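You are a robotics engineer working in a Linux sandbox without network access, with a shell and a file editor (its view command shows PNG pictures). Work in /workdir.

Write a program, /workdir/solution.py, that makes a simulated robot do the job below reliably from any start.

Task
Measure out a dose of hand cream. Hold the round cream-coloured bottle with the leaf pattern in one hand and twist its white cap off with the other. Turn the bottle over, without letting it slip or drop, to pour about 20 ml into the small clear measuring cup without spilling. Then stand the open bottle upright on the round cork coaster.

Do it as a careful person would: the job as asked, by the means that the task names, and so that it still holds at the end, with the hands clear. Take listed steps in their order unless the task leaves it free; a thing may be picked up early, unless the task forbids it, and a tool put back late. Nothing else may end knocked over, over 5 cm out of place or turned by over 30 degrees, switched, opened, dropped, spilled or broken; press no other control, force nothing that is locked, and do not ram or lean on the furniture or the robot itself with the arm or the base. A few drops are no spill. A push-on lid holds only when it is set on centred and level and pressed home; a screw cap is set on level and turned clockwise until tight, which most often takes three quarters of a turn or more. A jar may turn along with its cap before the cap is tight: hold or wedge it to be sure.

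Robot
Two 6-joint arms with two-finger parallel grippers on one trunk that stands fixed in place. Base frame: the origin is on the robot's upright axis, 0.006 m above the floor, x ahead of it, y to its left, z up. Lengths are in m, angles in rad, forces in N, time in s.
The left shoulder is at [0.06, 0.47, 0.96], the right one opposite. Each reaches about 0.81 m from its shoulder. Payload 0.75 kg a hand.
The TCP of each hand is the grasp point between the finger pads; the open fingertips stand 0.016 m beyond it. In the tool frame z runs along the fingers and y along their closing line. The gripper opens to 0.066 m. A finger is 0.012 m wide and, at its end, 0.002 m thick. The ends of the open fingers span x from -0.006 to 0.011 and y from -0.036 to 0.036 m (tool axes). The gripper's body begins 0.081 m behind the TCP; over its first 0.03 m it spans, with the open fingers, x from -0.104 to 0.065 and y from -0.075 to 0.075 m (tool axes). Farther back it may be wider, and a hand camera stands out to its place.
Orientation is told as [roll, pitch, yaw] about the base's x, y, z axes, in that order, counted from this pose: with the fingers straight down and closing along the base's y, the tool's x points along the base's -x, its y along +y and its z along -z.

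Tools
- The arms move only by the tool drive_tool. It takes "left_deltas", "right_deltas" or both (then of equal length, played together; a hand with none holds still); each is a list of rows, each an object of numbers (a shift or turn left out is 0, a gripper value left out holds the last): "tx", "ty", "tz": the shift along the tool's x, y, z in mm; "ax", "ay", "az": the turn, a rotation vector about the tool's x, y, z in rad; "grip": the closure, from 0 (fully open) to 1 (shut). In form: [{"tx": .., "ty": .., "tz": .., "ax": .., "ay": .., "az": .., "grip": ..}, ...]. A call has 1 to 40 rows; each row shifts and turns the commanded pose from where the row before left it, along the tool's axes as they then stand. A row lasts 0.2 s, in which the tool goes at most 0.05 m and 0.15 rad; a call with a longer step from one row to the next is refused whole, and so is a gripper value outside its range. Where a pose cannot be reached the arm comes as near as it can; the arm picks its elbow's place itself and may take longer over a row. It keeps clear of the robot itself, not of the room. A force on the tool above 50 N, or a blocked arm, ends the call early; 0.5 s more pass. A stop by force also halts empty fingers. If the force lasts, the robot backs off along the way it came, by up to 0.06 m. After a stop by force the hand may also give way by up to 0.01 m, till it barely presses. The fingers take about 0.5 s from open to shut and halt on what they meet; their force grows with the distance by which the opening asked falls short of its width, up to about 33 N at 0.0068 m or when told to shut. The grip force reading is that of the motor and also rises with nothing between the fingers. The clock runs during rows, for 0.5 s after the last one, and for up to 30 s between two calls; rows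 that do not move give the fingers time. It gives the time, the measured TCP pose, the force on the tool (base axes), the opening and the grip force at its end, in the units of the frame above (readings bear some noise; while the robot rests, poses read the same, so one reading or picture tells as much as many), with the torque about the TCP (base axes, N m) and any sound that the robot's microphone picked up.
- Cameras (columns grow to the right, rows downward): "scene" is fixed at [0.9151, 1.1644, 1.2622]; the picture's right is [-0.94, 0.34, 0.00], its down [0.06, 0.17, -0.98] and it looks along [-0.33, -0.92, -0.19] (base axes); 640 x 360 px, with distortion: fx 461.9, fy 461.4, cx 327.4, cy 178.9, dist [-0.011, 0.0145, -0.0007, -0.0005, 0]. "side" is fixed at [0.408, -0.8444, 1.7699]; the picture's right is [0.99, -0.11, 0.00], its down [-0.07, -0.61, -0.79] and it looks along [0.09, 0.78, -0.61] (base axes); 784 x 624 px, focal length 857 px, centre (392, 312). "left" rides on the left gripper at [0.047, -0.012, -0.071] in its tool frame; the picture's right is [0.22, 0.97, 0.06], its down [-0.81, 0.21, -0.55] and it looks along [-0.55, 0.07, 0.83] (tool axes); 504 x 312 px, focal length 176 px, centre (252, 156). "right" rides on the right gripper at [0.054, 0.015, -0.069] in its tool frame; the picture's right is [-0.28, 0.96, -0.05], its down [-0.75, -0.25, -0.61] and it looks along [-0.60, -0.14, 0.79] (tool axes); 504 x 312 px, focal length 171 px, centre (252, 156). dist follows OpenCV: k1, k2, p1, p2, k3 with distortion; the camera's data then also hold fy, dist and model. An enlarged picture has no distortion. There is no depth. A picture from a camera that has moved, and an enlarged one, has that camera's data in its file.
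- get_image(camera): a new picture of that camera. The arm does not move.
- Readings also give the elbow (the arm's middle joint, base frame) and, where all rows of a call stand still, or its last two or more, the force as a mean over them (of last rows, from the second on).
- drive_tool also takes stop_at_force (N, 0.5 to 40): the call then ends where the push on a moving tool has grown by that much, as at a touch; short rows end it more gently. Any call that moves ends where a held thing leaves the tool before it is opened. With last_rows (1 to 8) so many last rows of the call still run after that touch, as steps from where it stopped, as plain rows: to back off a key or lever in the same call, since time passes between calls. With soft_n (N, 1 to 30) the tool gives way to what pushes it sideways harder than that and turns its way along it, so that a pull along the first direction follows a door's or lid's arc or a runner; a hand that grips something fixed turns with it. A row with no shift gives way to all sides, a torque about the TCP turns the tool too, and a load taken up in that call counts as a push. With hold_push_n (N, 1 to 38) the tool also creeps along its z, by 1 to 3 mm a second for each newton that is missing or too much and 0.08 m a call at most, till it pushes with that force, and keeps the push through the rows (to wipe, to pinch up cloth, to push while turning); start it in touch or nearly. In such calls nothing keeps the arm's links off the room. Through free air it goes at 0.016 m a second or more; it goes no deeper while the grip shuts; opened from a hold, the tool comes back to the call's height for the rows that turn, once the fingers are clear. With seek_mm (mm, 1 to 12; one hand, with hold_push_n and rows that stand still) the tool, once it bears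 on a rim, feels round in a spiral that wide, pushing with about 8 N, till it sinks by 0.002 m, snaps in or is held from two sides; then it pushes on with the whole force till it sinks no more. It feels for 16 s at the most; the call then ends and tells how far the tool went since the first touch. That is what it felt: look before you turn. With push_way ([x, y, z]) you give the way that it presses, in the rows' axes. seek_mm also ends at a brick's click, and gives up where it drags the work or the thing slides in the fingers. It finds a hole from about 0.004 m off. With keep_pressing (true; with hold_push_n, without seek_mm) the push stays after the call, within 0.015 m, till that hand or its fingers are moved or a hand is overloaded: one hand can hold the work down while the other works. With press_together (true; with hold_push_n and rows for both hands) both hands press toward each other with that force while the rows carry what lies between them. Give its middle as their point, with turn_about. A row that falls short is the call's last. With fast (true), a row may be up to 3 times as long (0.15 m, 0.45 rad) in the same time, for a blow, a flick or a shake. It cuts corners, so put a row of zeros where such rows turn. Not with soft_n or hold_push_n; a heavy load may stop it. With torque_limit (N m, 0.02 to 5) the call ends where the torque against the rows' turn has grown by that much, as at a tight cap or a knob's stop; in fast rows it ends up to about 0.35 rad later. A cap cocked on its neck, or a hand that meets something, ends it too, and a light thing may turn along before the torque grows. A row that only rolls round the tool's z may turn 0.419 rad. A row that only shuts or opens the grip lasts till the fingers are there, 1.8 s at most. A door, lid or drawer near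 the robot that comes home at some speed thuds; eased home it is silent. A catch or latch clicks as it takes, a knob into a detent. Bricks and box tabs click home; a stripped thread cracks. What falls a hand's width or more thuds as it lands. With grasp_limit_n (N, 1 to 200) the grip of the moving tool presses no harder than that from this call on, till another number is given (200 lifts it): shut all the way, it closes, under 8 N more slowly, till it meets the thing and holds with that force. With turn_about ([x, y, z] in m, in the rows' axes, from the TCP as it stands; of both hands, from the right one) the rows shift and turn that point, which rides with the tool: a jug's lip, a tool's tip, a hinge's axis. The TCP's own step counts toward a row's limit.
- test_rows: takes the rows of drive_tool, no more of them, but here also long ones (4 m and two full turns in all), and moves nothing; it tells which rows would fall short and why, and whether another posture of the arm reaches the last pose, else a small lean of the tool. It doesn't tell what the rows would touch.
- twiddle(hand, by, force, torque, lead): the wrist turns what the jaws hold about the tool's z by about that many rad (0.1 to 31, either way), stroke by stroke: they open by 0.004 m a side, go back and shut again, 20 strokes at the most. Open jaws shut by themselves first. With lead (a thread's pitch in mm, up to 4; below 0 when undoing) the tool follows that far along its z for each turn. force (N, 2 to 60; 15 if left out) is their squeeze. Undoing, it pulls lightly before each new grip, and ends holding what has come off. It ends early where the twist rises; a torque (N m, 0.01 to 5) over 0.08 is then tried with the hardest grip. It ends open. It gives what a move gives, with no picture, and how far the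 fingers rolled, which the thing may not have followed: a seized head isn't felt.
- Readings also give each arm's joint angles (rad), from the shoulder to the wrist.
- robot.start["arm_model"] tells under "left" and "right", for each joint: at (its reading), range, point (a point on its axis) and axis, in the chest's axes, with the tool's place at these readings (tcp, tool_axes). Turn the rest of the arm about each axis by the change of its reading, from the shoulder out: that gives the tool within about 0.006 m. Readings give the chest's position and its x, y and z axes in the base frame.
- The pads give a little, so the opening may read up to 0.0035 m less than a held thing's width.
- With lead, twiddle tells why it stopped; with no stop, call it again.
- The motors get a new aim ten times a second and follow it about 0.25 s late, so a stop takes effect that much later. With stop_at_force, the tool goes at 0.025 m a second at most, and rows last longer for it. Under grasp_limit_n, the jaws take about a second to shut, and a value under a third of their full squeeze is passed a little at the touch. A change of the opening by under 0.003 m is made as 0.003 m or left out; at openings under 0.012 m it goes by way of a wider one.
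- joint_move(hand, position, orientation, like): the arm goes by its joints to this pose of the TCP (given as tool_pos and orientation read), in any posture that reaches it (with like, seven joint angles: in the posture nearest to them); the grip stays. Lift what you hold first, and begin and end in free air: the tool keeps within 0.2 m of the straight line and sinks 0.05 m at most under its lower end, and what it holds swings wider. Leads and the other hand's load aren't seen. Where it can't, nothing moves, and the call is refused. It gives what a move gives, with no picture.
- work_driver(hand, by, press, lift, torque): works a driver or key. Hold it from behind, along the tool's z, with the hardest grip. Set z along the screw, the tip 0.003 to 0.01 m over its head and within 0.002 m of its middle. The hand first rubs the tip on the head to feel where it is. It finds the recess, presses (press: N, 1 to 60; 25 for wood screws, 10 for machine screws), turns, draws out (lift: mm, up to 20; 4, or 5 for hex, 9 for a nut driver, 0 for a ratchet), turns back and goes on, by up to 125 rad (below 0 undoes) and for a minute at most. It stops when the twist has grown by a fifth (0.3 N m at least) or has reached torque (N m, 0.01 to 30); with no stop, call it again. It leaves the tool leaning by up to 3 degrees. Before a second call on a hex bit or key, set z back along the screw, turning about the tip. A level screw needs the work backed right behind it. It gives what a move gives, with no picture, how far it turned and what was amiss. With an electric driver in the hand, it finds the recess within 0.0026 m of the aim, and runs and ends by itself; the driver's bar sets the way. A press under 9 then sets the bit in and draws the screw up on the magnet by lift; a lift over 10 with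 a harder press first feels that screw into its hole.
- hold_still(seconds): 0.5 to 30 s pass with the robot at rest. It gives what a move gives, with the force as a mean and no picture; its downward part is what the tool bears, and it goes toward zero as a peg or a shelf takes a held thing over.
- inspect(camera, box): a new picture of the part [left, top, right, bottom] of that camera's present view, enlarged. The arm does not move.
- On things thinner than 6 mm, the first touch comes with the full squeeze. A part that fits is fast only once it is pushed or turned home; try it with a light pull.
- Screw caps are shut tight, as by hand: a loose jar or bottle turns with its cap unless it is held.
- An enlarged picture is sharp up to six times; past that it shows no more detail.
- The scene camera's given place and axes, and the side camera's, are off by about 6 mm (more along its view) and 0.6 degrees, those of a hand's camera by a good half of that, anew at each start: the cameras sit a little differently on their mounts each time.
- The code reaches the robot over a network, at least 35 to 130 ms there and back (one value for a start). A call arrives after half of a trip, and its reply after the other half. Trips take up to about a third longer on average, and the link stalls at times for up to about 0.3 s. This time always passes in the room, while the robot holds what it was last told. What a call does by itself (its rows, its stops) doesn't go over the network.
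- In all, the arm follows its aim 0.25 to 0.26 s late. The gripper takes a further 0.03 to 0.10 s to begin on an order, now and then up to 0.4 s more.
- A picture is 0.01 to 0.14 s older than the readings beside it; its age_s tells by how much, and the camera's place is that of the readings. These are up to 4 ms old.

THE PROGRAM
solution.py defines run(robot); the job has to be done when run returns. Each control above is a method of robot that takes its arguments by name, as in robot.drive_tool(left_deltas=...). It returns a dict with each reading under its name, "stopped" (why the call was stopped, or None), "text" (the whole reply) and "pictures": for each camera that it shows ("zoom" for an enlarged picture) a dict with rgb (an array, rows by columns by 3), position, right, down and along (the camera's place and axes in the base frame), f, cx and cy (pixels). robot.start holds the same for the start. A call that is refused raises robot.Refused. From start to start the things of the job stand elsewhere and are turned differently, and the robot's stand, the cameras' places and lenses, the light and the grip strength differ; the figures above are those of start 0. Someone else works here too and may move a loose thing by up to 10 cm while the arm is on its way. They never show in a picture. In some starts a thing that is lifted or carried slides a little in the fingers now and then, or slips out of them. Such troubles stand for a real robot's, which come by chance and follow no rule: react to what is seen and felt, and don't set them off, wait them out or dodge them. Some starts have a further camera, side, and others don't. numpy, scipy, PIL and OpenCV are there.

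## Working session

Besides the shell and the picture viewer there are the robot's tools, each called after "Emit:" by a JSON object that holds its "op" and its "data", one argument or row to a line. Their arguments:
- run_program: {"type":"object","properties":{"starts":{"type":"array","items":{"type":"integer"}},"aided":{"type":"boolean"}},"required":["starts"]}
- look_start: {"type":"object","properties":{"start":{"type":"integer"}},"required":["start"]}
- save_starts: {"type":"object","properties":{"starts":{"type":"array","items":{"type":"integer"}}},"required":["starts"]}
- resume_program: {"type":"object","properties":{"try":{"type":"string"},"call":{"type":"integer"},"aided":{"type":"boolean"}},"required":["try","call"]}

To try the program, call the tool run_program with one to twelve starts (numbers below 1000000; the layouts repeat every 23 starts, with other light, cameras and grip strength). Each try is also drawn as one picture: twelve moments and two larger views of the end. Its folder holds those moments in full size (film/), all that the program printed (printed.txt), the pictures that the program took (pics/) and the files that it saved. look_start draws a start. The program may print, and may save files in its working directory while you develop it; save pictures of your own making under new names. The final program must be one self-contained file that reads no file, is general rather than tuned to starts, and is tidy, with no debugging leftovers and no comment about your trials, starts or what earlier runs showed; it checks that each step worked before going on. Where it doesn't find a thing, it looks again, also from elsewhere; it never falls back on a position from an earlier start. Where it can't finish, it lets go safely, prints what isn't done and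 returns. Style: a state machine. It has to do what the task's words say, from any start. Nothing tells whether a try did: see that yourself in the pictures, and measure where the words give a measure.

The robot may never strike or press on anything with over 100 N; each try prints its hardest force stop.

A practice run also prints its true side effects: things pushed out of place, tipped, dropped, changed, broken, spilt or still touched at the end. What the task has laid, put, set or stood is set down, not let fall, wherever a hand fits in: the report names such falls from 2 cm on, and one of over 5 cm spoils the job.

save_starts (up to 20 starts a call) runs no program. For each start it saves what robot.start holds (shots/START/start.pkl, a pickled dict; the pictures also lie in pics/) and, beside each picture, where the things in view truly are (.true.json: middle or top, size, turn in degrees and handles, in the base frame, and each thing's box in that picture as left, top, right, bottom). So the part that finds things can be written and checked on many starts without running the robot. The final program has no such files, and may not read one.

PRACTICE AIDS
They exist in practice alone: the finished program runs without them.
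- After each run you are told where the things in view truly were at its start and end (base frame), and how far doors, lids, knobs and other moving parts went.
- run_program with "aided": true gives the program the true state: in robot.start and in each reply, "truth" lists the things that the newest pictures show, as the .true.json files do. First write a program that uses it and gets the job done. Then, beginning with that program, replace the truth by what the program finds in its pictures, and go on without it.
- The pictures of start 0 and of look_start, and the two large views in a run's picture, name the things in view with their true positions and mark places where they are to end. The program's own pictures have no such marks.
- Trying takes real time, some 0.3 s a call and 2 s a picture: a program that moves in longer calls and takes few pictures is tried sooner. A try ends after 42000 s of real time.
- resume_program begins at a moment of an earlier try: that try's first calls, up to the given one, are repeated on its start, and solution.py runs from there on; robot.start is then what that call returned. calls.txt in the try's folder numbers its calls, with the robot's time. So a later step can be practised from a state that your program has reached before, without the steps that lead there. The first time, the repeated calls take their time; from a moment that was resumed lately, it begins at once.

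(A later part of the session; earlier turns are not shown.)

```bash
cd /workdir; wc -l src/*; cat src/a_*.py src/b_*.py
```

```text
  149 src/a_geometry.py
  115 src/b_arm.py
  205 src/c_view.py
  164 src/d_world.py
  183 src/e_rig.py
   55 src/f_gauge.py
  114 src/g_scene.py
  142 src/h_hands.py
  106 src/i_cap.py
  105 src/j_pour.py
  217 src/k_job.py
 1555 total
import time
from functools import cached_property

import cv2
import numpy as np
from scipy import ndimage
from scipy.spatial.transform import Rotation

UP = np.array([0.0, 0.0, 1.0])
DEG = np.pi / 180
HANDS = ("left", "right")
OTHER = {"left": "right", "right": "left"}
SIDE = {"left": 1, "right": -1}


class Trouble(Exception):
    """A step did not work."""


class Moved(Trouble):
    """A thing, named by the argument, is not where the running step took it to be."""


class Slipped(Trouble):
    """The bottle has left the fingers."""


# ---------------------------------------------------------------------------- geometry

def norm(v):
    return np.linalg.norm(v, axis=-1)


def unit(v):
    return v / (np.linalg.norm(v, axis=-1, keepdims=True) + 1e-12)


def rot(v):
    return cv2.Rodrigues(np.asarray(v, float))[0]


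def skew(v):
    return np.array([[0, -v[2], v[1]], [v[2], 0, -v[0]], [-v[1], v[0], 0]])


def angle(a, b):
    return np.arccos(np.clip(unit(a) @ unit(b), -1, 1))


def across(axis):
    """Two unit vectors at right angles to the axis and to each other."""
    first = unit(skew(axis) @ np.eye(3)[np.argmin(np.abs(axis))])
    return np.array([first, skew(axis) @ first])


class Shape:
    """A solid of revolution, given as (radius, height) pairs in mm from its foot up."""

    def __init__(self, kind, profile_mm, step=0.003):
        self.kind, self.step = kind, step
        self.profile = np.array(profile_mm, float) / 1000
        self.radius, self.height = self.profile[:, 0].max(), self.profile[-1, 1]

    def outline(self, eye, foot, axis):
        """Points and outward normals of the silhouette as seen from the eye."""
        rise = (eye - foot) @ axis
        toward = eye - foot - rise * axis
        away, toward = norm(toward) + 1e-9, unit(toward)
        closed = np.vstack([[0, 0], self.profile, [0, self.height]])
        out_r, out_h = (unit(np.diff(closed, axis=0))[:, ::-1] * [1, -1]).T
        cos = (out_r * closed[:-1, 0] + out_h * (closed[:-1, 1] - rise)) / (out_r * away + 1e-12)
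        grazing = np.arccos(np.clip(cos, -1, 1))
        path = np.column_stack([np.repeat(self.profile, 2, 0), np.repeat(grazing, 2)[1:-1]])
        legs = np.diff(path, axis=0)
        length = np.hypot(norm(legs[:, :2]), legs[:, 2] * path[:-1, 0])
        length[1::2] *= np.abs(cos[1:-1]) < 1
        run = np.r_[0, np.cumsum(length)]
        count = max(4, int(run[-1] / self.step))
        at = (np.arange(count) + 0.5) / count * run[-1]
        leg = np.searchsorted(run, at) - 1
        half = path[leg] + legs[leg] * ((at - run[leg]) / length[leg])[:, None]
        r, h, turn = np.vstack([half, half[::-1] * [1, 1, -1]]).T
        spoke = np.outer(np.cos(turn), toward) + np.outer(np.sin(turn), skew(axis) @ toward)
        points = foot + spoke * r[:, None] + np.outer(h, axis)
        rays = unit(points - eye)
        normals = unit(np.cross(spoke @ skew(axis), rays))
        core = foot + np.outer(np.clip(h, 0.002, self.height - 0.002), axis)
        normals *= np.sign(np.sum(normals * (points - core), 1))[:, None]
        depths = 0.008 * np.sinh(np.linspace(-3.7, 3.7, 41))
        beside = (points + 0.0007 * normals)[:, None] + rays[:, None] * depths[:, None]
        free = ~self.contains(beside, foot, axis).any(1)
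        return points[free], normals[free]

    def contains(self, points, foot, axis, margin=0.0):
        h = (points - foot) @ axis
        r = norm(points - foot - h[..., None] * axis)
        return r < np.interp(h, self.profile[:, 1], self.profile[:, 0] + margin, left=0, right=0)


class Fingertip:
    """The three edges that outline an open finger's end in its hand's camera."""
    kind, radius, height = "finger", 0.012, 0.0
    EDGES_MM = (((12.8, 8.8, -1.8), (9.0, 1.2, 16.5), (1, 0, 0)),
                ((9.0, 0.1, 16.5), (-1.0, 0.0, 16.5), (0, -1, 1)),
                ((-1.0, 0.0, 16.5), (-7.1, 1.7, -0.8), (-1, -1, 0)))

    def __init__(self, side, tool_axes):
        self.to_base = tool_axes * [1, side, 1]

    def outline(self, eye, foot, axis):
        points, normals = [], []
        for start, end, outward in np.array(self.EDGES_MM) @ self.to_base.T / 1000:
            edge = foot + np.linspace(start, end, 18)[2:-2]
            normal = unit(np.cross(end - start, edge - eye))
            points.append(edge)
            normals.append(normal * np.sign(normal @ outward)[:, None])
        return np.vstack(points), np.vstack(normals)


class PartlyHidden:
    """A shape whose outline leaves out what the bottle hides, unless that is most of it."""

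    def __init__(self, shape, bottle):
        self.shape, self.bottle = shape, bottle
        self.kind, self.radius, self.height = shape.kind, shape.radius, shape.height

    def outline(self, eye, foot, axis):
        points, normals = self.shape.outline(eye, foot, axis)
        sight = np.linspace(points, points + (eye - points) * min(1, 0.35 / norm(eye - foot)), 60)
        free = ~CAPPED.contains(sight, *self.bottle, margin=0.002).any(0)
        return (points[free], normals[free]) if free.mean() > 0.45 else (points, normals)


BODY_MM = [(27.4, 0), (29.6, 1.3), (30, 3.5), (30, 32.7), (30.3, 33.7), (30.3, 100), (29.2, 107),
           (27.2, 112), (13.1, 135.7), (12, 139.4), (12, 149.5), (15, 149.8)]
CAPPED = Shape("bottle", BODY_MM + [(15, 168.8), (14.5, 170.1)])
OPENED = Shape("bottle", BODY_MM + [(15, 151.5), (12, 152), (12, 167)])
CAP = Shape("bottle", [(15, 0), (15, 14.7), (14.5, 16)], 0.0015)
CUP = Shape("cup", [(16.9, 0), (18.2, 1.6), (24.05, 54.6)], 0.002)
COASTER = Shape("coaster", [(46.1, 0), (46.2, 3.3), (45.7, 4.8)])

# Bounds on log(red / green), log(green / blue) and log(green / the wood's green).
COLOURS = {"bottle": ((-0.2, -0.1, 0.5), (0.17, 0.38, 2.5)),
           "cup": ((-0.12, -0.2, 0.3), (0.3, 0.27, 1.7)),
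           "coaster": ((0.04, 0.22, 0.12), (0.42, 0.75, 1.1))}


def grid(xs, ys, z):
    return np.stack(np.broadcast_arrays(xs[:, None], ys[None], z), -1)


# ---------------------------------------------------------------------------- arms

class Arm:
    """An arm as its motors read it.

    A stance is (x, y, z, pitch, roll): the fingers point away from the shoulder, in the arm's
    upright plane, pitched down from level and rolled about themselves. Round things need no more,
    and the wrist may pass through straight without flipping.
    """
    JOINTS = [0, 1, 3, 4, 5, 6]
    # Reading less command of each joint in degrees: empty and loaded, after turning forth and back.
    LAGS = (((-0.1, 0.2, 0.1, 0, -0.1, -0.3), (0.2, 1.3, 0.7, 0, 0.3, 0.3)),
            ((-0.1, 0.6, 0.3, 0, 0.1, -0.6), (0.2, 2.6, 1.1, 0, 0.5, 0.3)))

    def __init__(self, name, start):
        model = start["arm_model"][name]
        chest = np.array(start["chest position"])
        self.name = name
        self.at, self.limits, self.points, self.axes = (
            np.array(model[key], float)[self.JOINTS] for key in ("at", "range", "point", "axis"))
        self.points, self.axes = self.points + chest, unit(self.axes)
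        self.tcp = model["tcp"] + chest
        self.tool_axes = Rotation.from_matrix(np.array(model["tool_axes"]).T).as_matrix()
        self.shoulder = self.points[1]
        links = np.diff([self.shoulder, self.points[2], self.points[4], self.tcp], axis=0)
        self.lengths = norm(links)
        self.mirror = np.sign(self.axes[0, 2])
        outward = np.cross(self.axes[1], UP)
        self.zero = self.at[[1, 2, 4]] - np.diff(np.r_[0, np.arctan2(links @ outward, links[:, 2])])
        self.zero = (self.zero + np.pi) % (2 * np.pi) - np.pi
        self.read(start)
        self.aim = self.stance()  # the commanded stance
        self.sure = False         # whether that is known exactly
        self.loaded = False       # whether the hand bears the bottle
        self.lags = np.array(self.LAGS) * DEG

    def chain(self, joints):
        """Points and axes of the joints, and the tool's place and axes."""
        turn, shift, points, axes = np.eye(3), np.zeros(3), [], []
        for point, axis, change in zip(self.points, self.axes, joints - self.at):
            points.append(turn @ point + shift)
            axes.append(turn @ axis)
            step = rot(axes[-1] * change)
            turn, shift = step @ turn, step @ (shift - points[-1]) + points[-1]
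        return np.array(points), np.array(axes), turn @ self.tcp + shift, turn @ self.tool_axes

    def read(self, reply):
        self.joints = np.array(reply[self.name + "_joint angles"])[self.JOINTS]
        self.width = reply[self.name + "_gripper_width"]
        self.force = np.array(reply.get(self.name + "_mean force", reply[self.name + "_contact_force"]))
        tool_axes = Rotation.from_euler("xyz", reply[self.name + "_orientation"]).as_matrix()
        self.sharpen(np.array(reply[self.name + "_tool_pos"]), tool_axes * [-1, 1, -1])

    def sharpen(self, position, tool_axes):
        """Refines the coarsely rounded joint angles by the tool's pose."""
        points, axes, tcp, now = self.chain(self.joints)
        slope = np.vstack([np.cross(axes, tcp - points).T * 10, axes.T * 2, np.eye(6) * 0.3])
        miss = np.r_[(position - tcp) * 10, Rotation.from_matrix(tool_axes @ now.T).as_rotvec() * 2]
        self.joints = self.joints + np.linalg.lstsq(slope, np.r_[miss, np.zeros(6)], rcond=None)[0]

    def heading(self, point):
        """The level direction from the shoulder to a point."""
        return unit(np.r_[point[:2] - self.shoulder[:2], 0])

    def distance(self, point):
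        return norm(point[:2] - self.shoulder[:2])

    def axes_at(self, stance):
        ahead = self.heading(stance)
        z, y = ahead * np.cos(stance[3]) - UP * np.sin(stance[3]), skew(UP) @ ahead
        return np.column_stack([skew(y) @ z, y, z]) @ rot([0, 0, stance[4]])

    def stance(self, joints=None):
        """The stance nearest to some joint angles, or to the present readings."""
        _, _, tcp, tool_axes = self.chain(self.joints if joints is None else joints)
        pitch = np.arctan2(-tool_axes[2, 2], tool_axes[:, 2] @ self.heading(tcp))
        rolled = self.axes_at(np.r_[tcp, pitch, 0]).T @ tool_axes
        return np.r_[tcp, pitch, np.arctan2(rolled[1, 0], rolled[0, 0])]

    def joints_at(self, stance):
        upper, fore, hand = self.lengths
        out = self.distance(stance) - hand * np.cos(stance[3])
        up = stance[2] - self.shoulder[2] + hand * np.sin(stance[3])
        cos = (out ** 2 + up ** 2 - upper ** 2 - fore ** 2) / (2 * upper * fore)
        bend = np.arccos(np.clip(cos, -1, 1))
        lean = np.arctan2(out, up) - np.arctan2(fore * np.sin(bend), upper + fore * np.cos(bend))
        shoulder, elbow, wrist = self.zero + [lean, bend, np.pi / 2 + stance[3] - lean - bend]
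        ahead = self.heading(stance)
        swing = np.arctan2(ahead[1], ahead[0])
        return np.array([swing * self.mirror, shoulder, elbow, 0, wrist, stance[4] * self.mirror])

    def reaches(self, stance, slack=0.04):
        joints = self.joints_at(stance)
        inside = (joints > self.limits[:, 0] + slack) & (joints < self.limits[:, 1] - slack)
        return inside.all() and joints[2] - self.zero[1] > 0.12 + 2 * slack

    def aim_for(self, stance):
        """The command under which sag and friction leave the readings at a stance."""
        wanted, now = self.joints_at(stance), self.joints_at(self.stance())
        forth, back = self.lags[int(self.loaded)]
        lag = np.clip(now - self.joints_at(self.aim), forth - 0.5 * DEG, back + DEG)
        lag = np.where(wanted - now > 0.1 * DEG, np.minimum(lag, forth), lag)
        lag = np.where(wanted - now < -0.1 * DEG, np.maximum(lag, back), lag)
        return self.stance(wanted - lag)

    def note_lags(self, before):
        """Learns the lags of the joints that have turned freely since an earlier stance."""
        now = self.joints_at(self.stance())
        turned, lag = now - self.joints_at(before), now - self.joints_at(self.aim)
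        lags, usual = self.lags[int(self.loaded)], np.array(self.LAGS[int(self.loaded)]) * DEG
        telling = np.array([turned > 0.3 * DEG, turned < -0.3 * DEG])
        telling &= np.abs(lag - usual) < 0.3 * DEG + 0.8 * np.ptp(usual, axis=0)
        lags += 0.6 * telling * (lag - lags)
```

```bash
cd /workdir; cat src/c_*.py src/d_*.py
```

```text
# ---------------------------------------------------------------------------- pictures

def picture_pose(picture):
    axes = np.column_stack([picture["right"], picture["down"], picture["along"]])
    return np.array(picture["position"], float), Rotation.from_matrix(axes).as_matrix()


class Lens:
    """A pinhole camera at a place."""

    def __init__(self, picture, eye, axes):
        self.eye, self.axes, self.f = eye, axes, float(picture["f"])
        self.centre = np.array([picture["cx"], picture["cy"]], float) - 0.5
        self.size = np.array(picture["rgb"].shape[1::-1])

    def project(self, points):
        local = (points - self.eye) @ self.axes
        return local[..., :2] / np.maximum(local[..., 2:], 1e-3) * self.f + self.centre

    def ray(self, pixels):
        flat = (np.asarray(pixels) - self.centre) / self.f
        return unit(np.concatenate([flat, np.ones_like(flat[..., :1])], -1) @ self.axes.T)

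    def inside(self, pixels, margin=3):
        return ((pixels >= margin) & (pixels <= self.size - 1 - margin)).all(-1)

    def pixels_per_metre(self, point):
        return self.f / max((point - self.eye) @ self.axes[:, 2], 0.04)

    def contour(self, shape, foot, axis):
        """The silhouette's points, their pixels and their normals in the picture."""
        points, normals = shape.outline(self.eye, foot, axis)
        return points, self.project(points), unit((normals @ self.axes)[:, :2])


class Match:
    """A shape's outline laid on a picture."""

    def __init__(self, view, shape, foot, axis, share=0.0, seen=0.0, evidence=None):
        self.view, self.shape, self.foot, self.axis = view, shape, foot, axis
        self.share = share        # part of the outline in view that lies on edges
        self.seen = seen          # part of the whole outline that does
        self.evidence = evidence  # what the edges say about shift, turn and size

    def holds(self, seen):
        """Whether enough of the outline was found, round something of the right hue."""
        if self.seen < seen or self.share < 0.6:
            return False
        pixels = self.view.contour(self.shape, self.foot, self.axis)[1]
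        pixels = 0.7 * pixels + 0.3 * self.view.project(self.foot + self.axis * self.shape.height / 2)
        hues = self.view.sample(self.view.tints, pixels)[self.view.inside(pixels), :2]
        low, high = np.array(COLOURS[self.shape.kind])[:, :2]
        return np.sum(((hues > low - 0.05) & (hues < high + 0.08)).all(1)) > 0.4 * len(hues)


class View(Lens):
    """A picture, with the means to find outlines in it."""

    def __init__(self, picture, eye, axes, camera=None, moment=None):
        super().__init__(picture, eye, axes)
        self.camera, self.moment = camera, moment
        self.rgb = np.ascontiguousarray(picture["rgb"])
        if "dist" in picture:
            ideal = np.array([[self.f, 0, self.centre[0]], [0, self.f, self.centre[1]], [0, 0, 1]])
            real = ideal.copy()
            real[1, 1] = picture["fy"]
            self.rgb = cv2.undistort(self.rgb, real, np.array(picture["dist"], float), None, ideal)
        lab = cv2.cvtColor(self.rgb.astype("f4") / 255, cv2.COLOR_RGB2Lab)
        self.lab = cv2.GaussianBlur(lab, (0, 0), 0.8) * np.float32([1, 1.5, 1.5])

    @staticmethod
    def sample(image, pixels):
        grid = np.asarray(pixels, "f4").reshape(-1, pixels.shape[-2], 2)
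        values = cv2.remap(image, grid, None, cv2.INTER_LINEAR, borderMode=cv2.BORDER_REPLICATE)
        return values.reshape(pixels.shape[:-1] + image.shape[2:])

    @cached_property
    def tints(self):
        """log(red / green), log(green / blue) and log(green) at each pixel."""
        red, green, blue = cv2.split(np.log(cv2.GaussianBlur(self.rgb.astype("f4"), (0, 0), 1) + 4))
        return np.dstack([red - green, green - blue, green])

    @cached_property
    def wood(self):
        """The tints of the sideboard, which is the commonest reddish thing."""
        reddish = self.tints[self.tints[..., 0] > 0.22]
        return np.median(reddish if len(reddish) else self.tints[0], axis=0)

    def coloured_like(self, shape, pixels):
        low, high = COLOURS[shape.kind]
        tints = self.sample(self.tints, pixels) - self.wood * [0, 0, 1]
        return ((tints > low) & (tints < high)).all(-1) & self.inside(pixels)

    def wooden(self, pixels):
        off = self.sample(self.tints, pixels) - self.wood
        alike = (off > [-0.5 * self.wood[0], -0.6, -0.8]) & (off < [0.4, 0.35, 0.7])
        return alike.all(-1) & self.inside(pixels)

    def edges(self, pixels, normals, spread):
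        """How far along each normal the likeliest edge lies, and a weight for it."""
        steps = np.arange(-int(2 * spread) - 3, int(2 * spread) + 4.0)
        lines = pixels[:, None] + steps[:, None] * normals[:, None]
        sideways = (normals[:, ::-1] * [1, -1])[:, None]
        colour = np.mean([self.sample(self.lab, lines + s * sideways) for s in (-1.5, 0, 1.5)], 0)
        change = norm(colour[:, 2:] - colour[:, :-2])
        before, here, after, steps = change[:, :-2], change[:, 1:-1], change[:, 2:], steps[2:-2]
        peak = (here >= after) & (here > before) & (here > 2)
        merit = peak * here / (here + 8) * np.exp(-0.5 * (steps / spread) ** 2)
        best = np.arange(len(pixels)), merit.argmax(1)
        bend = np.minimum((before - 2 * here + after)[best], -1e-6)
        offset = steps[best[1]] + peak[best] * 0.5 * (before - after)[best] / bend
        return offset, (peak * here / (here + 4))[best]

    def grain(self, shrink=1.0, blur=0.9):
        """Edge direction at each pixel as (cos, sin) of twice its angle, faded where edges are weak."""
        small = cv2.resize(self.lab, None, fx=shrink, fy=shrink, interpolation=cv2.INTER_AREA)
        small = cv2.GaussianBlur(small, (0, 0), blur)
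        dx, dy = cv2.Sobel(small, -1, 1, 0) / 4, cv2.Sobel(small, -1, 0, 1) / 4
        xx, yy, xy = (dx * dx).sum(-1), (dy * dy).sum(-1), (dx * dy).sum(-1)
        return np.dstack([xx - yy, 2 * xy]) / (xx + yy + 16)[..., None]

    def hunt(self, shape, level):
        """Places all over the sideboard that have a shape's colour and outline, the best first."""
        shrink = min(1.0, 380 / self.pixels_per_metre(np.array([0.6, 0, level])))
        grain, found = self.grain(shrink), []
        steps = grid(np.arange(-0.03, 0.03, 0.004), np.arange(-0.03, 0.03, 0.004), 0).reshape(-1, 1, 3)
        core = UP * shape.height * 0.45
        for foot in grid(np.arange(0.33, 0.9, 0.06), np.arange(-0.75, 0.8, 0.06), level).reshape(-1, 3):
            shifts = steps[self.coloured_like(shape, self.project(foot + core + steps))[:, 0]]
            if len(shifts):
                points, _, normals = self.contour(shape, foot, UP)
                pixels = self.project(points + shifts)
                doubled = np.column_stack([2 * normals[:, 0] ** 2 - 1, 2 * normals.prod(1)])
                edge = np.sum(self.sample(grain, (pixels + 0.5) * shrink - 0.5) * doubled, -1)
                inner = self.project(0.6 * points + 0.4 * (foot + core) + shifts)
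                lowest = points[points[:, 2] < points[:, 2].min() + 0.04]
                around = self.project(1.4 * lowest - 0.4 * foot + shifts)
                score = (np.mean(edge * self.inside(pixels), 1) * self.coloured_like(shape, inner).mean(1)
                         * np.minimum(0.4 + self.wooden(around).mean(1), 1))
                found.append((score.max(), foot + shifts[score.argmax(), 0]))
        found.sort(key=lambda entry: -entry[0])
        return [(score, foot) for k, (score, foot) in enumerate(found[:8])
                if score > 0.15 and all(norm(foot - other) > 0.05 for _, other in found[:k])]

    def search(self, shape, foot, axis, reach, turn=0.0, scale=0.0):
        """Slides the outline over the picture, by up to `reach` metres, to where it fits best."""
        middle = foot + axis * shape.height / 2
        extent = np.ptp(np.clip(self.contour(shape, foot, axis)[1], 0, self.size), axis=0).max()
        shrink = min(1.0, (110 if shape.height > 0.1 else 50) / max(extent, 1))
        span = int(reach * self.pixels_per_metre(middle) * shrink) + 1
        grain = np.pad(self.grain(shrink), ((2 * span, 2 * span), (2 * span, 2 * span), (0, 0)))
        cos, sin = grain[..., 0].copy(), grain[..., 1].copy()
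        far = np.add.outer(*[np.linspace(-1, 1, 2 * span + 1, dtype="f4") ** 2] * 2)
        found = []
        for twist in np.linspace(-turn, turn, 2 * round(turn / 0.05) + 1) * (turn > 0.025):
            for stretch in 1 + np.linspace(-scale, scale, 2 * round(scale / 0.06) + 1) * (scale > 0.03):
                tilted = rot(unit(middle - self.eye) * twist) @ axis
                centre = self.eye + (middle - self.eye) * stretch
                base = centre - tilted * shape.height / 2
                _, pixels, normals = self.contour(shape, base, tilted)
                corners = np.round((pixels + 0.5) * shrink - 0.5).astype(int) + span
                score = np.zeros_like(far)
                for (x, y), (nx, ny) in zip(corners, normals.astype("f4")):
                    window = np.s_[max(y, 0):max(y + len(far), 0), max(x, 0):max(x + len(far), 0)]
                    if cos[window].shape == far.shape:
                        score += cos[window] * (nx * nx - ny * ny) + sin[window] * (2 * nx * ny)
                score = score / len(pixels) - 0.04 * far
                y, x = np.unravel_index(score.argmax(), score.shape)
                slide = self.axes[:, :2] @ [x - span, y - span] / shrink / self.pixels_per_metre(centre)
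                found.append((score[y, x], base + slide, tilted))
        return max(found, key=lambda entry: entry[0])[1:]

    def fit(self, shape, foot, axis, tilt=0.05, capture=0.003):
        """Draws the outline onto the edges that lie within about `capture` metres of it."""
        first_foot, first_axis = foot, axis
        scale = self.pixels_per_metre(foot + axis * shape.height / 2)
        stiffness = np.diag([0.02 ** -2] * 3 + [tilt ** -2] * 2)
        for spread in np.geomspace(max(capture * scale, 2.5), max(0.0005 * scale, 1.2), 7):
            points, pixels, normals = self.contour(shape, foot, axis)
            shown = self.inside(pixels)
            if shown.sum() < 8:
                return Match(self, shape, foot, axis)
            points, pixels, normals = points[shown], pixels[shown], normals[shown]
            offset, weight = self.edges(pixels, normals, spread)
            local, sideways = (points - self.eye) @ self.axes, across(axis)
            pull = np.column_stack([normals, -np.sum(normals * local[:, :2], 1) / local[:, 2]])
            pull = pull * (self.f / local[:, 2:]) @ self.axes.T
            levers = points - foot
            slope = np.column_stack([pull, np.cross(levers, pull) @ sideways.T])
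            back = stiffness @ np.r_[first_foot - foot, sideways @ skew(axis) @ first_axis]
            step = np.zeros(5)
            for _ in range(4):
                trust = weight / (1 + ((offset - slope @ step) / (0.6 * spread)) ** 2) ** 2
                weighted = slope.T * trust / spread ** 2
                step = np.linalg.solve(weighted @ slope + stiffness, weighted @ offset + back)
            foot, axis = foot + step[:3], rot(step[3:] @ sideways) @ axis
        left = offset - slope @ step
        good = (weight > 0) & (np.abs(left) < 0.8 * spread)
        rows = np.column_stack([pull @ self.axes, np.cross(levers, pull) @ self.axes,
                                np.sum(levers * pull, 1), -left])
        noise = np.hypot(0.15, 0.00012 * scale) * np.sqrt(len(shown))
        evidence = np.linalg.qr(rows * (np.sqrt(trust) * good)[:, None] / noise, mode="r")[:7]
        return Match(self, shape, foot, axis, good.mean(), good.sum() / len(shown), evidence)


# ---------------------------------------------------------------------------- calibration

class Place:
    """Where a thing is for a while: standing on the sideboard, or fixed in a hand."""

    def __init__(self, unknowns, hand=None, axis=UP, raised=0.0):
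        self.unknowns, self.hand, self.axis, self.raised = unknowns, hand, axis, raised


class World:
    """One least-squares estimate of the arms' and cameras' errors and of the things' places.

    Every sighting adds to it. Poses come with their twist (shift at the origin, then turn) for a
    change of each unknown. A moment holds each arm's joint readings and whether it bears the bottle.
    """

    def __init__(self, arms, pictures):
        self.arms, self.sightings = arms, []
        self.values, self.priors, self.spreads = np.zeros(0), np.zeros(0), np.zeros(0)
        self.covariance = np.zeros((0, 0))
        self.offsets = {h: self.add(0, np.array([0.7, 0.7, 0.7, 2.5, 1.5, 2.5]) * DEG) for h in HANDS}
        self.bases = {h: self.add(0, [0.004] * 3) for h in HANDS}
        self.flexes = {h: self.add(0, np.array([0.06, 0.08, 0.3]) * DEG) for h in HANDS}
        self.sizes = {kind: self.add(0, [0.015]) for kind in ("bottle", "cup", "coaster")}
        self.sizes["finger"] = self.add(0, [1e-4])
        self.top = self.add(arms["left"].shoulder[2] - 0.08, [0.02])
        self.mounts, self.mount_errors = {}, {}
        for name, picture in pictures.items():
            eye, axes = picture_pose(picture)
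            if name in HANDS:
                _, _, tcp, tool_axes = arms[name].chain(arms[name].joints)
                self.mounts[name] = tool_axes.T @ (eye - tcp), tool_axes.T @ axes
                self.mount_errors[name] = self.add(0, [0.003, 0.003, 0.005] + [0.3 * DEG] * 3)
            else:
                self.mounts[name] = eye, axes
                self.mount_errors[name] = self.add(0, [0.005, 0.005, 0.009] + [0.45 * DEG] * 3)

    def add(self, value, spread):
        """New unknowns with their prior; returns their slice."""
        first, value = len(self.values), value + np.zeros(len(spread))
        self.values, self.priors = np.r_[self.values, value], np.r_[self.priors, value]
        self.spreads = np.r_[self.spreads, spread]
        self.covariance = np.pad(self.covariance, (0, len(spread)))
        self.covariance[first:, first:] = np.diag(np.square(spread))
        return slice(first, len(self.values))

    def standing(self, foot, spread=0.1, raised=0.0):
        return Place(self.add(foot[:2], [spread] * 2), raised=raised)

    def held(self, hand, foot, axis, spread=0.005, tilt=0.08):
        """A place in a hand; foot and axis are in the tool's frame."""
        return Place(self.add(np.r_[foot, 0, 0], np.r_[np.ones(3) * spread, tilt, tilt]), hand, axis)

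    @property
    def table(self):
        return self.values[self.top][0]

    def now(self):
        return {name: (arm.joints, arm.loaded) for name, arm in self.arms.items()}

    def tool(self, hand, moment=None):
        """The true place and axes of a tool."""
        joints, loaded = (moment or self.now())[hand]
        arm, bending = self.arms[hand], [1, 2, 4]
        points, axes, tcp, _ = arm.chain(joints)
        masses = np.array([0.8, 0.7, 0.8, 0.25 * loaded])
        centres = np.array([points[1] + points[2], points[2] + points[4], points[4] + tcp, 2 * tcp]) / 2
        torques = np.array([9.8 * axes[j] @ skew(UP) @ (masses[k:] @ (centres[k:] - points[j]))
                            for k, j in enumerate(bending)])
        joints = joints + self.values[self.offsets[hand]]
        joints[bending] += self.values[self.flexes[hand]] * torques
        points, axes, tcp, tool_axes = arm.chain(joints)
        shift = self.values[self.bases[hand]]
        screws = np.hstack([np.cross(points + shift, axes), axes]).T
        twist = np.zeros((6, len(self.values)))
        twist[:, self.offsets[hand]] = screws
        twist[:, self.flexes[hand]] = screws[:, bending] * torques
        twist[:3, self.bases[hand]] = np.eye(3)
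        return tcp + shift, tool_axes, twist

    def camera(self, name, moment=None):
        (eye, axes), error = self.mounts[name], self.values[self.mount_errors[name]]
        eye, axes = eye + axes @ error[:3], axes @ rot(error[3:])
        twist = np.zeros((6, len(self.values)))
        if name in HANDS:
            tcp, tool_axes, twist = self.tool(name, moment)
            eye, axes = tcp + tool_axes @ eye, tool_axes @ axes
        twist[:, self.mount_errors[name]] = np.block([[axes, skew(eye) @ axes], [0 * axes, axes]])
        return eye, axes, twist

    def in_hand(self, place):
        """Foot and axis of a held thing in the tool's frame."""
        values = self.values[place.unknowns]
        return values[:3].copy(), rot(values[3:] @ across(place.axis)) @ place.axis

    def pose(self, place, moment=None):
        """Foot and axis of a thing in the base frame."""
        if place.hand is None:
            twist = np.zeros((6, len(self.values)))
            twist[:2, place.unknowns], twist[2, self.top] = np.eye(2), 1
            return np.r_[self.values[place.unknowns], self.table + place.raised], place.axis, twist
        tcp, tool_axes, twist = self.tool(place.hand, moment)
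        foot, axis = self.in_hand(place)
        foot, sideways = tcp + tool_axes @ foot, tool_axes @ across(place.axis).T
        twist[:, place.unknowns] = np.block([[tool_axes, skew(foot) @ sideways],
                                             [0 * tool_axes, sideways]])
        return foot, tool_axes @ axis, twist

    def expected(self, camera, place, moment):
        """Foot and axis in a camera's frame, and their slope."""
        eye, axes, camera_twist = self.camera(camera, moment)
        foot, axis, twist = self.pose(place, moment)
        shift, turn = np.split(twist - camera_twist, 2)
        slope = np.vstack([axes.T @ (shift - skew(foot) @ turn), axes.T @ turn])
        return axes.T @ (foot - eye), axes.T @ axis, slope

    def doubt(self, camera, place):
        """How unsure a thing's look from a camera is: sideways, in depth and in turn."""
        slope = self.expected(camera, place, None)[2]
        spread = np.sqrt(np.sum(slope @ self.covariance * slope, 1))
        return spread[:2].max(), spread[2], spread[3:].max()

    def misfit(self, sighting):
        """A sighting's residuals in standard deviations, and their slope."""
        camera, moment, place, kind, seen_foot, seen_axis, evidence = sighting
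        foot, axis, slope = self.expected(camera, place, moment)
        size = np.zeros(len(self.values))
        size[self.sizes[kind]] = 1
        miss = evidence @ np.r_[foot - seen_foot, skew(seen_axis) @ axis, size @ self.values, 1]
        slope = evidence[:, :7] @ np.vstack([slope, size])
        play = np.hstack([slope[:, self.offsets[h]] * [4, 5, 5, 12, 12, 12] for h in HANDS]) * 1e-4
        whiten = np.linalg.inv(np.linalg.cholesky(np.eye(len(miss)) + play @ play.T))
        return whiten @ miss, whiten @ slope

    @staticmethod
    def sighting(match, place):
        view = match.view
        return (view.camera, view.moment, place, match.shape.kind,
                (match.foot - view.eye) @ view.axes, match.axis @ view.axes, match.evidence)

    def surprise(self, match, place):
        """By how many standard deviations a match is at odds with what is known."""
        miss, slope = self.misfit(self.sighting(match, place))
        spread = np.eye(len(miss)) + slope @ self.covariance @ slope.T
        return np.sqrt(miss @ np.linalg.solve(spread, miss))

    def learn(self, match, place):
        self.sightings.append(self.sighting(match, place))
        for sweep in range(8):
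            normal = np.diag(self.spreads ** -2)
            pull = (self.priors - self.values) / self.spreads ** 2
            for sighting in self.sightings:
                miss, slope = self.misfit(sighting)
                newest = sweep < 2 and sighting is self.sightings[-1]
                trust = 1.0 if newest else 1 / (1 + miss @ miss / 20)
                normal += trust * slope.T @ slope
                pull -= trust * slope.T @ miss
            self.covariance = np.linalg.inv(normal)
            step = self.covariance @ pull
            self.values = self.values + step
            if sweep >= 2 and step @ pull < 0.3:
                break
```

```bash
cd /workdir; cat src/e_*.py src/f_*.py src/g_*.py
```

```text
# ---------------------------------------------------------------------------- moving and looking

class Rig:
    """Moves the arms and takes pictures, in calibrated coordinates."""

    def __init__(self, robot):
        self.robot, self.pictures = robot, dict(robot.start["pictures"])
        self.time = robot.start["time_s"]
        self.arms = {name: Arm(name, robot.start) for name in HANDS}
        self.world = World(self.arms, self.pictures)
        self.fixed_cameras = [name for name in self.pictures if name not in HANDS]

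    def call(self, control, **arguments):
        reply = getattr(self.robot, control)(**arguments)
        self.time = reply.get("time_s", self.time)
        for arm in self.arms.values():
            if arm.name + "_joint angles" in reply:
                arm.read(reply)
        return reply

    def jump(self, hand, stance):
        """Goes to a stance given outright, so that the commanded pose is known."""
        arm = self.arms[hand]
        orientation = Rotation.from_matrix(arm.axes_at(stance) * [-1, 1, -1]).as_euler("xyz")
        try:
            reply = self.call("joint_move", hand=hand, position=stance[:3].tolist(),
                              orientation=orientation.tolist(),
                              like=np.insert(arm.joints_at(stance), 2, 0).tolist())
        except self.robot.Refused:
            self.move(hand, stance)
            return
        arm.aim, arm.sure = (arm.stance(), False) if reply["stopped"] else (stance, True)

    def drive(self, hand, stances, grip=None, **options):
        """One row to each stance. Returns why the arm was stopped, if it was."""
        arm, stopped = self.arms[hand], None
        for first in range(0, len(stances), 40):
            rows = []
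            for stance in stances[first:first + 40]:
                axes = arm.axes_at(arm.aim)
                turn = Rotation.from_matrix(axes.T @ arm.axes_at(stance)).as_rotvec()
                step = np.r_[1000 * (stance - arm.aim)[:3] @ axes, turn]
                rows.append(dict(zip(("tx", "ty", "tz", "ax", "ay", "az"), step.tolist())))
                arm.aim = stance
            if grip is not None:
                rows[0]["grip"] = grip
            reply = self.call("drive_tool", **{hand + "_deltas": rows}, **options)
            stopped = reply["stopped"] or ("out of reach" if "short by" in reply["text"] else None)
            if stopped:
                arm.aim, arm.sure = arm.stance(), False
                break
        if any(arm.loaded and arm.width < 0.04 for arm in self.arms.values()):
            raise Slipped("the bottle slipped")
        return stopped

    def line(self, hand, start, end, speed=0.12, spin=0.6):
        """The stances of a straight move, eased in and out, one for each row."""
        arm, change = self.arms[hand], end - start
        turn = norm(change[3:]) + angle(arm.heading(start), arm.heading(end))
        count = int(np.ceil(max(norm(change[:3]) / speed, turn / spin) / 0.2 + 1e-9))
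        steps = np.r_[0.5, np.ones(count - 1), 0.5] if count > 1 else np.ones(1)
        return [start + change * part for part in np.cumsum(steps) / steps.sum()]

    def move(self, hand, aim, speed=0.12, spin=0.6, **options):
        """Takes the commanded pose to an aim, but never so far that the elbow straightens."""
        arm = self.arms[hand]
        for less in np.arange(0, 0.012, 0.002):
            end = aim - np.r_[less * arm.heading(aim), 0, 0]
            if arm.reaches(end, 0.005):
                return self.drive(hand, self.line(hand, arm.aim, end, speed, spin), **options)
        raise Trouble(f"a pose is out of the {hand} arm's reach")

    def go(self, hand, stance, speed=0.12, spin=0.6, **options):
        """Takes the readings to a stance through free air."""
        arm = self.arms[hand]
        before = arm.stance()
        stopped = self.move(hand, arm.aim_for(stance), speed, spin, **options)
        if stopped:
            raise Trouble(stopped)
        arm.note_lags(before)

    def grip(self, hand, closure, **options):
        self.drive(hand, [self.arms[hand].aim] * 3, grip=closure, **options)
        return self.arms[hand].width

    def tool_at(self, hand, stance):
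        """The true place and axes that the tool has when its readings are those of a stance."""
        arm = self.arms[hand]
        return self.world.tool(hand, {hand: (arm.joints_at(stance), arm.loaded)})[:2]

    def correction(self, hand, tcp, axes, goal):
        """The change of stance that takes a true tool pose to a goal."""
        point, target, direction, wanted = goal
        turn = np.zeros(2)
        pivots = np.column_stack([skew(UP) @ self.arms[hand].heading(tcp), axes[:, 2]])
        if direction is not None:
            slope = -skew(axes @ direction) @ pivots
            turn = np.linalg.solve(slope.T @ slope + 0.02 * np.eye(2), slope.T @ (wanted - axes @ direction))
        return np.r_[target - tcp - rot(pivots @ turn) @ axes @ point, turn]

    def stance_for(self, hand, goal, pitch, roll):
        """The stance, near a pitch and roll, that meets a goal.

        A goal is a point in the tool's frame and its target in the base frame, then a direction in
        the tool's frame and the one wanted of it (or None twice, to keep pitch and roll).
        """
        stance = np.r_[goal[1], pitch, roll]
        stance[:3] -= self.arms[hand].axes_at(stance) @ goal[0]
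        for _ in range(8):
            change = self.correction(hand, *self.tool_at(hand, stance), goal)
            stance = stance + change
            if norm(change) < 3e-4:
                break
        return stance

    def settle(self, hand, goal, within=0.002, tries=3):
        """Corrects till the readings meet a goal, twice as closely sideways. Returns the miss left."""
        arm = self.arms[hand]
        for attempt in range(tries + 1):
            change = self.correction(hand, *self.world.tool(hand)[:2], goal)
            miss = goal[1] - self.point(hand, goal[0])
            sideways = abs(miss @ skew(UP) @ arm.heading(arm.aim))
            if attempt == tries or (norm(miss) < within and sideways < within / 2
                                    and norm(change[3:]) < 1.2 * DEG):
                return miss
            self.go(hand, arm.stance() + change * (1.0 if attempt < 2 else 0.7), speed=0.05)

    def point(self, hand, point):
        """Where a point of a tool's frame truly is."""
        tcp, axes, _ = self.world.tool(hand)
        return tcp + axes @ point

    def lens(self, camera, moment=None):
        return Lens(self.pictures[camera], *self.world.camera(camera, moment)[:2])

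    def view(self, camera, box=None):
        """A new picture, or an enlarged one of a box."""
        if box is None:
            picture = self.call("get_image", camera=camera)["pictures"][camera]
        else:
            picture = self.call("inspect", camera=camera, box=box)["pictures"]["zoom"]
        if camera in HANDS:
            (eye, axes), (mount, mount_axes) = picture_pose(picture), self.world.mounts[camera]
            self.arms[camera].sharpen(eye - axes @ mount_axes.T @ mount, axes @ mount_axes.T)
        return View(picture, *self.world.camera(camera)[:2], camera, self.world.now())

    def zoom(self, camera, points, margin):
        """An enlarged picture of some points with a margin in metres; None if they are out of view."""
        lens = self.lens(camera)
        pixels = lens.project(points)
        if lens.inside(pixels).mean() < 0.3:
            return None
        pixels = np.clip(pixels, 0, lens.size)
        low, high = pixels.min(0), pixels.max(0)
        half = np.maximum((high - low) / 2 + margin * lens.pixels_per_metre(points.mean(0)), lens.size / 12)
        half = np.minimum(half, lens.size / 2)
        middle = np.clip((low + high) / 2, half, lens.size - half)
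        return self.view(camera, np.round(np.r_[middle - half, middle + half]).astype(int).tolist())

    def spot(self, camera, shape, place, within=0.15):
        """Looks for a thing near where it is believed to be."""
        foot, axis, _ = self.world.pose(place)
        sideways, depth, turn = self.world.doubt(camera, place)
        reach = min(3 * sideways + 0.008, within)
        view = self.zoom(camera, self.lens(camera).contour(shape, foot, axis)[0], reach)
        if view is None:
            return Match(None, shape, foot, axis)
        scale = min(2.5 * depth, 3 * within) / norm(foot - view.eye)
        tilt = 1e-4 if shape.kind == "finger" else max(turn, 0.02)
        return view.fit(shape, *view.search(shape, foot, axis, reach, 2 * turn, min(scale, 0.3)), tilt)

    def calibrate_fingers(self, hand):
        """Ties a hand's camera to its open fingertips."""
        found = 0
        for side in (-1, 1):
            place = self.world.held(hand, [0, side * self.arms[hand].width / 2, 0], UP, 0.0002, 0.003)
            match = self.spot(hand, Fingertip(side, self.world.tool(hand)[1]), place)
            if match.seen > 0.7 and self.world.surprise(match, place) < 8:
                self.world.learn(match, place)
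                found += 1
        return found == 2


# ---------------------------------------------------------------------------- the level in the cup

class Gauge:
    """Reads the cream's level where it meets the cup's far wall, seen through the opening.

    The wood tints the clear wall red; the cream is as pale as the bottle's neck.
    """
    HEIGHTS = np.arange(0.0085, 0.0525, 0.00025)
    RADII = 0.01635 + 0.137 * (HEIGHTS - HEIGHTS[0])
    MILLILITRES = np.r_[0, np.cumsum(np.pi * RADII[1:] * RADII[:-1] * np.diff(HEIGHTS))] * 1e6
    RIM_RADIUS = 0.0218

    def __init__(self, lens, cup, bottle):
        away = unit((cup - lens.eye) * [1, 1, 0])
        turns = np.linspace(-1.25, 1.25, 41)
        spokes = np.outer(np.cos(turns), away) + np.outer(np.sin(turns), skew(UP) @ away)
        wall = cup + self.HEIGHTS[:, None, None] * UP + self.RADII[:, None, None] * spokes
        rays = lens.eye - wall
        at_rim = wall + rays * ((cup[2] + CUP.height - wall[..., 2]) / rays[..., 2])[..., None]
        on_the_way = wall[::4, :, None] + rays[::4, :, None] * np.linspace(0.1, 0.8, 30)[:, None]
        hidden = OPENED.contains(on_the_way, *bottle, margin=0.003).any(-1).repeat(4, 0)
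        self.pixels = lens.project(wall)
        self.open = (norm((at_rim - cup)[..., :2]) < self.RIM_RADIUS) & lens.inside(self.pixels) & ~hidden
        self.neck = lens.project(bottle[0] + np.outer(np.linspace(0.135, 0.165, 20), bottle[1]))

    def least(self):
        """The smallest amount that shows in this view."""
        wide = self.open.sum(1) >= 16
        return self.MILLILITRES[wide.argmax() if wide.any() else -1]

    def read(self, view):
        """The amount in ml (None while no level shows), and the share of the wall that cream covers."""
        rgb = cv2.GaussianBlur(view.rgb.astype("f4"), (0, 0), 1.5) + 4
        redness = np.log(rgb[..., 0] / rgb[..., 1])
        wall, pale = view.sample(redness, self.pixels), np.median(view.sample(redness, self.neck))
        light = view.sample(rgb, self.pixels)[..., 1]
        if self.open.sum() < 200:
            return None, 0.0
        usual = np.percentile(light[self.open], 70)
        shown = self.open & (light > 0.5 * usual) & (light < 1.6 * usual)
        tinted = np.percentile(wall[shown], 80)
        cream = np.clip((0.6 * pale + 0.4 * tinted - 0.01 - wall) / 0.03, -1, 1) * shown
        score = np.cumsum(cream, axis=0)
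        top, wet = score.argmax(0), score.max(0) > 3
        covered = (cream > 0.5).sum() / shown.sum()
        if wet.sum() < 10:
            return None, covered
        level = int(np.percentile(top[wet], 35))
        telling = shown[max(level - 6, 0)]
        if (wet & telling).sum() < max(10, 0.8 * telling.sum()):
            return None, covered
        near = wet & (np.abs(top - level) < 16)
        return self.MILLILITRES[top[near]].mean(), covered


# ---------------------------------------------------------------------------- what stands where

class Board:
    """A map of the sideboard: where bare wood lies, and where something tall may stand."""
    CELL = 0.01

    def __init__(self, views, table, bottle):
        self.cells = grid(np.arange(0.3, 0.9, self.CELL), np.arange(-0.7, 0.7, self.CELL), table)
        wood = norm(self.cells - bottle) < CAPPED.radius + 0.015
        low = (norm(self.cells - bottle) < 0.08) | (self.cells[..., 0] < 0.37)
        top = wood.copy()
        for view in views:
            seen = view.wooden(view.project(self.cells))
            wood |= seen
            low |= seen | view.wooden(view.project(self.cells + 0.07 * UP))
            # From ahead of the edge, the wooden front passes for more top; from above it cannot.
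            ahead, aside, _ = np.moveaxis(view.eye - self.cells, -1, 0)
            top |= ndimage.binary_opening(seen & (ahead - 0.2 * np.abs(aside) > -0.03))
        bare = wood & np.logical_or.accumulate(top, axis=0)
        self.margin = ndimage.distance_transform_edt(np.pad(bare, 1))[1:-1, 1:-1] * self.CELL
        self.tall = self.cells[ndimage.binary_opening(~low)]

    def spots(self, margin, near):
        """Points with bare wood round them, the nearest to a given one first."""
        spots = self.cells[::2, ::2][self.margin[::2, ::2] >= margin]
        return spots[np.argsort(norm((spots - near)[:, :2]))]

    def clears(self, balls):
        gaps = norm(balls[:, None, :2] - self.tall[:, :2]) - balls[:, 3:]
        return (gaps > 0.01).all()


class Things:
    """Finds the bottle, the cup and the coaster, and keeps track of them and of the cap."""

    def __init__(self, rig):
        self.rig, self.world = rig, rig.world
        self.shapes = {"bottle": CAPPED, "cup": CUP, "coaster": COASTER, "cap": CAP}
        self.places = {}

    def foot(self, kind):
        return self.world.pose(self.places[kind])[0]

    def visible(self, kind):
        """A thing's shape, less what the bottle hides of it."""
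        if kind == "bottle" or "bottle" not in self.places:
            return self.shapes[kind]
        return PartlyHidden(self.shapes[kind], self.world.pose(self.places["bottle"])[:2])

    def behind_bottle(self, eye, point):
        if "bottle" not in self.places:
            return False
        foot, axis, _ = self.world.pose(self.places["bottle"])
        return CAPPED.contains(np.linspace(point, eye, 200), foot, axis, 0.005).any()

    def find(self, kind, views):
        """Hunts for a standing thing in whole pictures, and checks each lead in an enlarged one."""
        shape = self.shapes[kind]
        leads = [(score + 0.15 * (view.camera not in HANDS), foot, view)
                 for view in views for score, foot in view.hunt(shape, self.world.table)
                 if score > 0.3 and not self.behind_bottle(view.eye, foot + UP * shape.height / 2)]
        for _, foot, view in sorted(leads, key=lambda lead: -lead[0])[:4]:
            place = self.world.standing(foot, 0.1)
            match = self.rig.spot(view.camera, shape, place, within=0.02)
            if match.holds(0.75) and self.world.surprise(match, place) < 8:
                self.world.learn(match, place)
                self.places[kind] = place
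                return True
        return False

    def observe(self, camera, kind):
        """Whether a camera shows a thing about where it is believed to be; follows small shifts."""
        place = self.places[kind]
        vague = self.world.doubt(camera, place)[0] > 0.008
        match = self.rig.spot(camera, self.visible(kind), place)
        if not match.holds(0.7 if vague else 0.5):
            return False
        if self.world.surprise(match, place) > 8:
            if match.share < 0.85 or vague:
                return False
            place = self.loosen(kind)
        self.world.learn(match, place)
        return True

    def loosen(self, kind, spread=0.008):
        """Allows for a thing's having shifted a little."""
        old = self.places[kind]
        if old.hand:
            self.places[kind] = self.world.held(old.hand, *self.world.in_hand(old), spread, 15 * spread)
        else:
            self.places[kind] = self.world.standing(self.foot(kind), spread, old.raised)
        return self.places[kind]

    def confirm(self, kind, hand, looks=1):
        """Whether some camera, the given hand's first, still shows a thing at its place."""
        if self.places[kind].hand:
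            self.loosen(kind, 0.003)
        seen = 0
        for camera in [hand, OTHER[hand]] + self.rig.fixed_cameras[::-1]:
            if seen < looks and camera != self.places[kind].hand:
                seen += self.observe(camera, kind)
        return seen > 0

    def gap(self, balls, kinds=("cup", "cap")):
        """The least distance between some balls (x, y, z, radius) and standing things."""
        gaps = [1.0]
        for kind in kinds:
            if kind in self.places and not self.places[kind].hand:
                shape, offsets = self.shapes[kind], balls[:, :3] - self.foot(kind)
                outside = np.column_stack([norm(offsets[:, :2]) - shape.radius, offsets[:, 2] - shape.height])
                gaps.append(np.min(norm(np.maximum(outside, 0)) - balls[:, 3]))
        return min(gaps)
```

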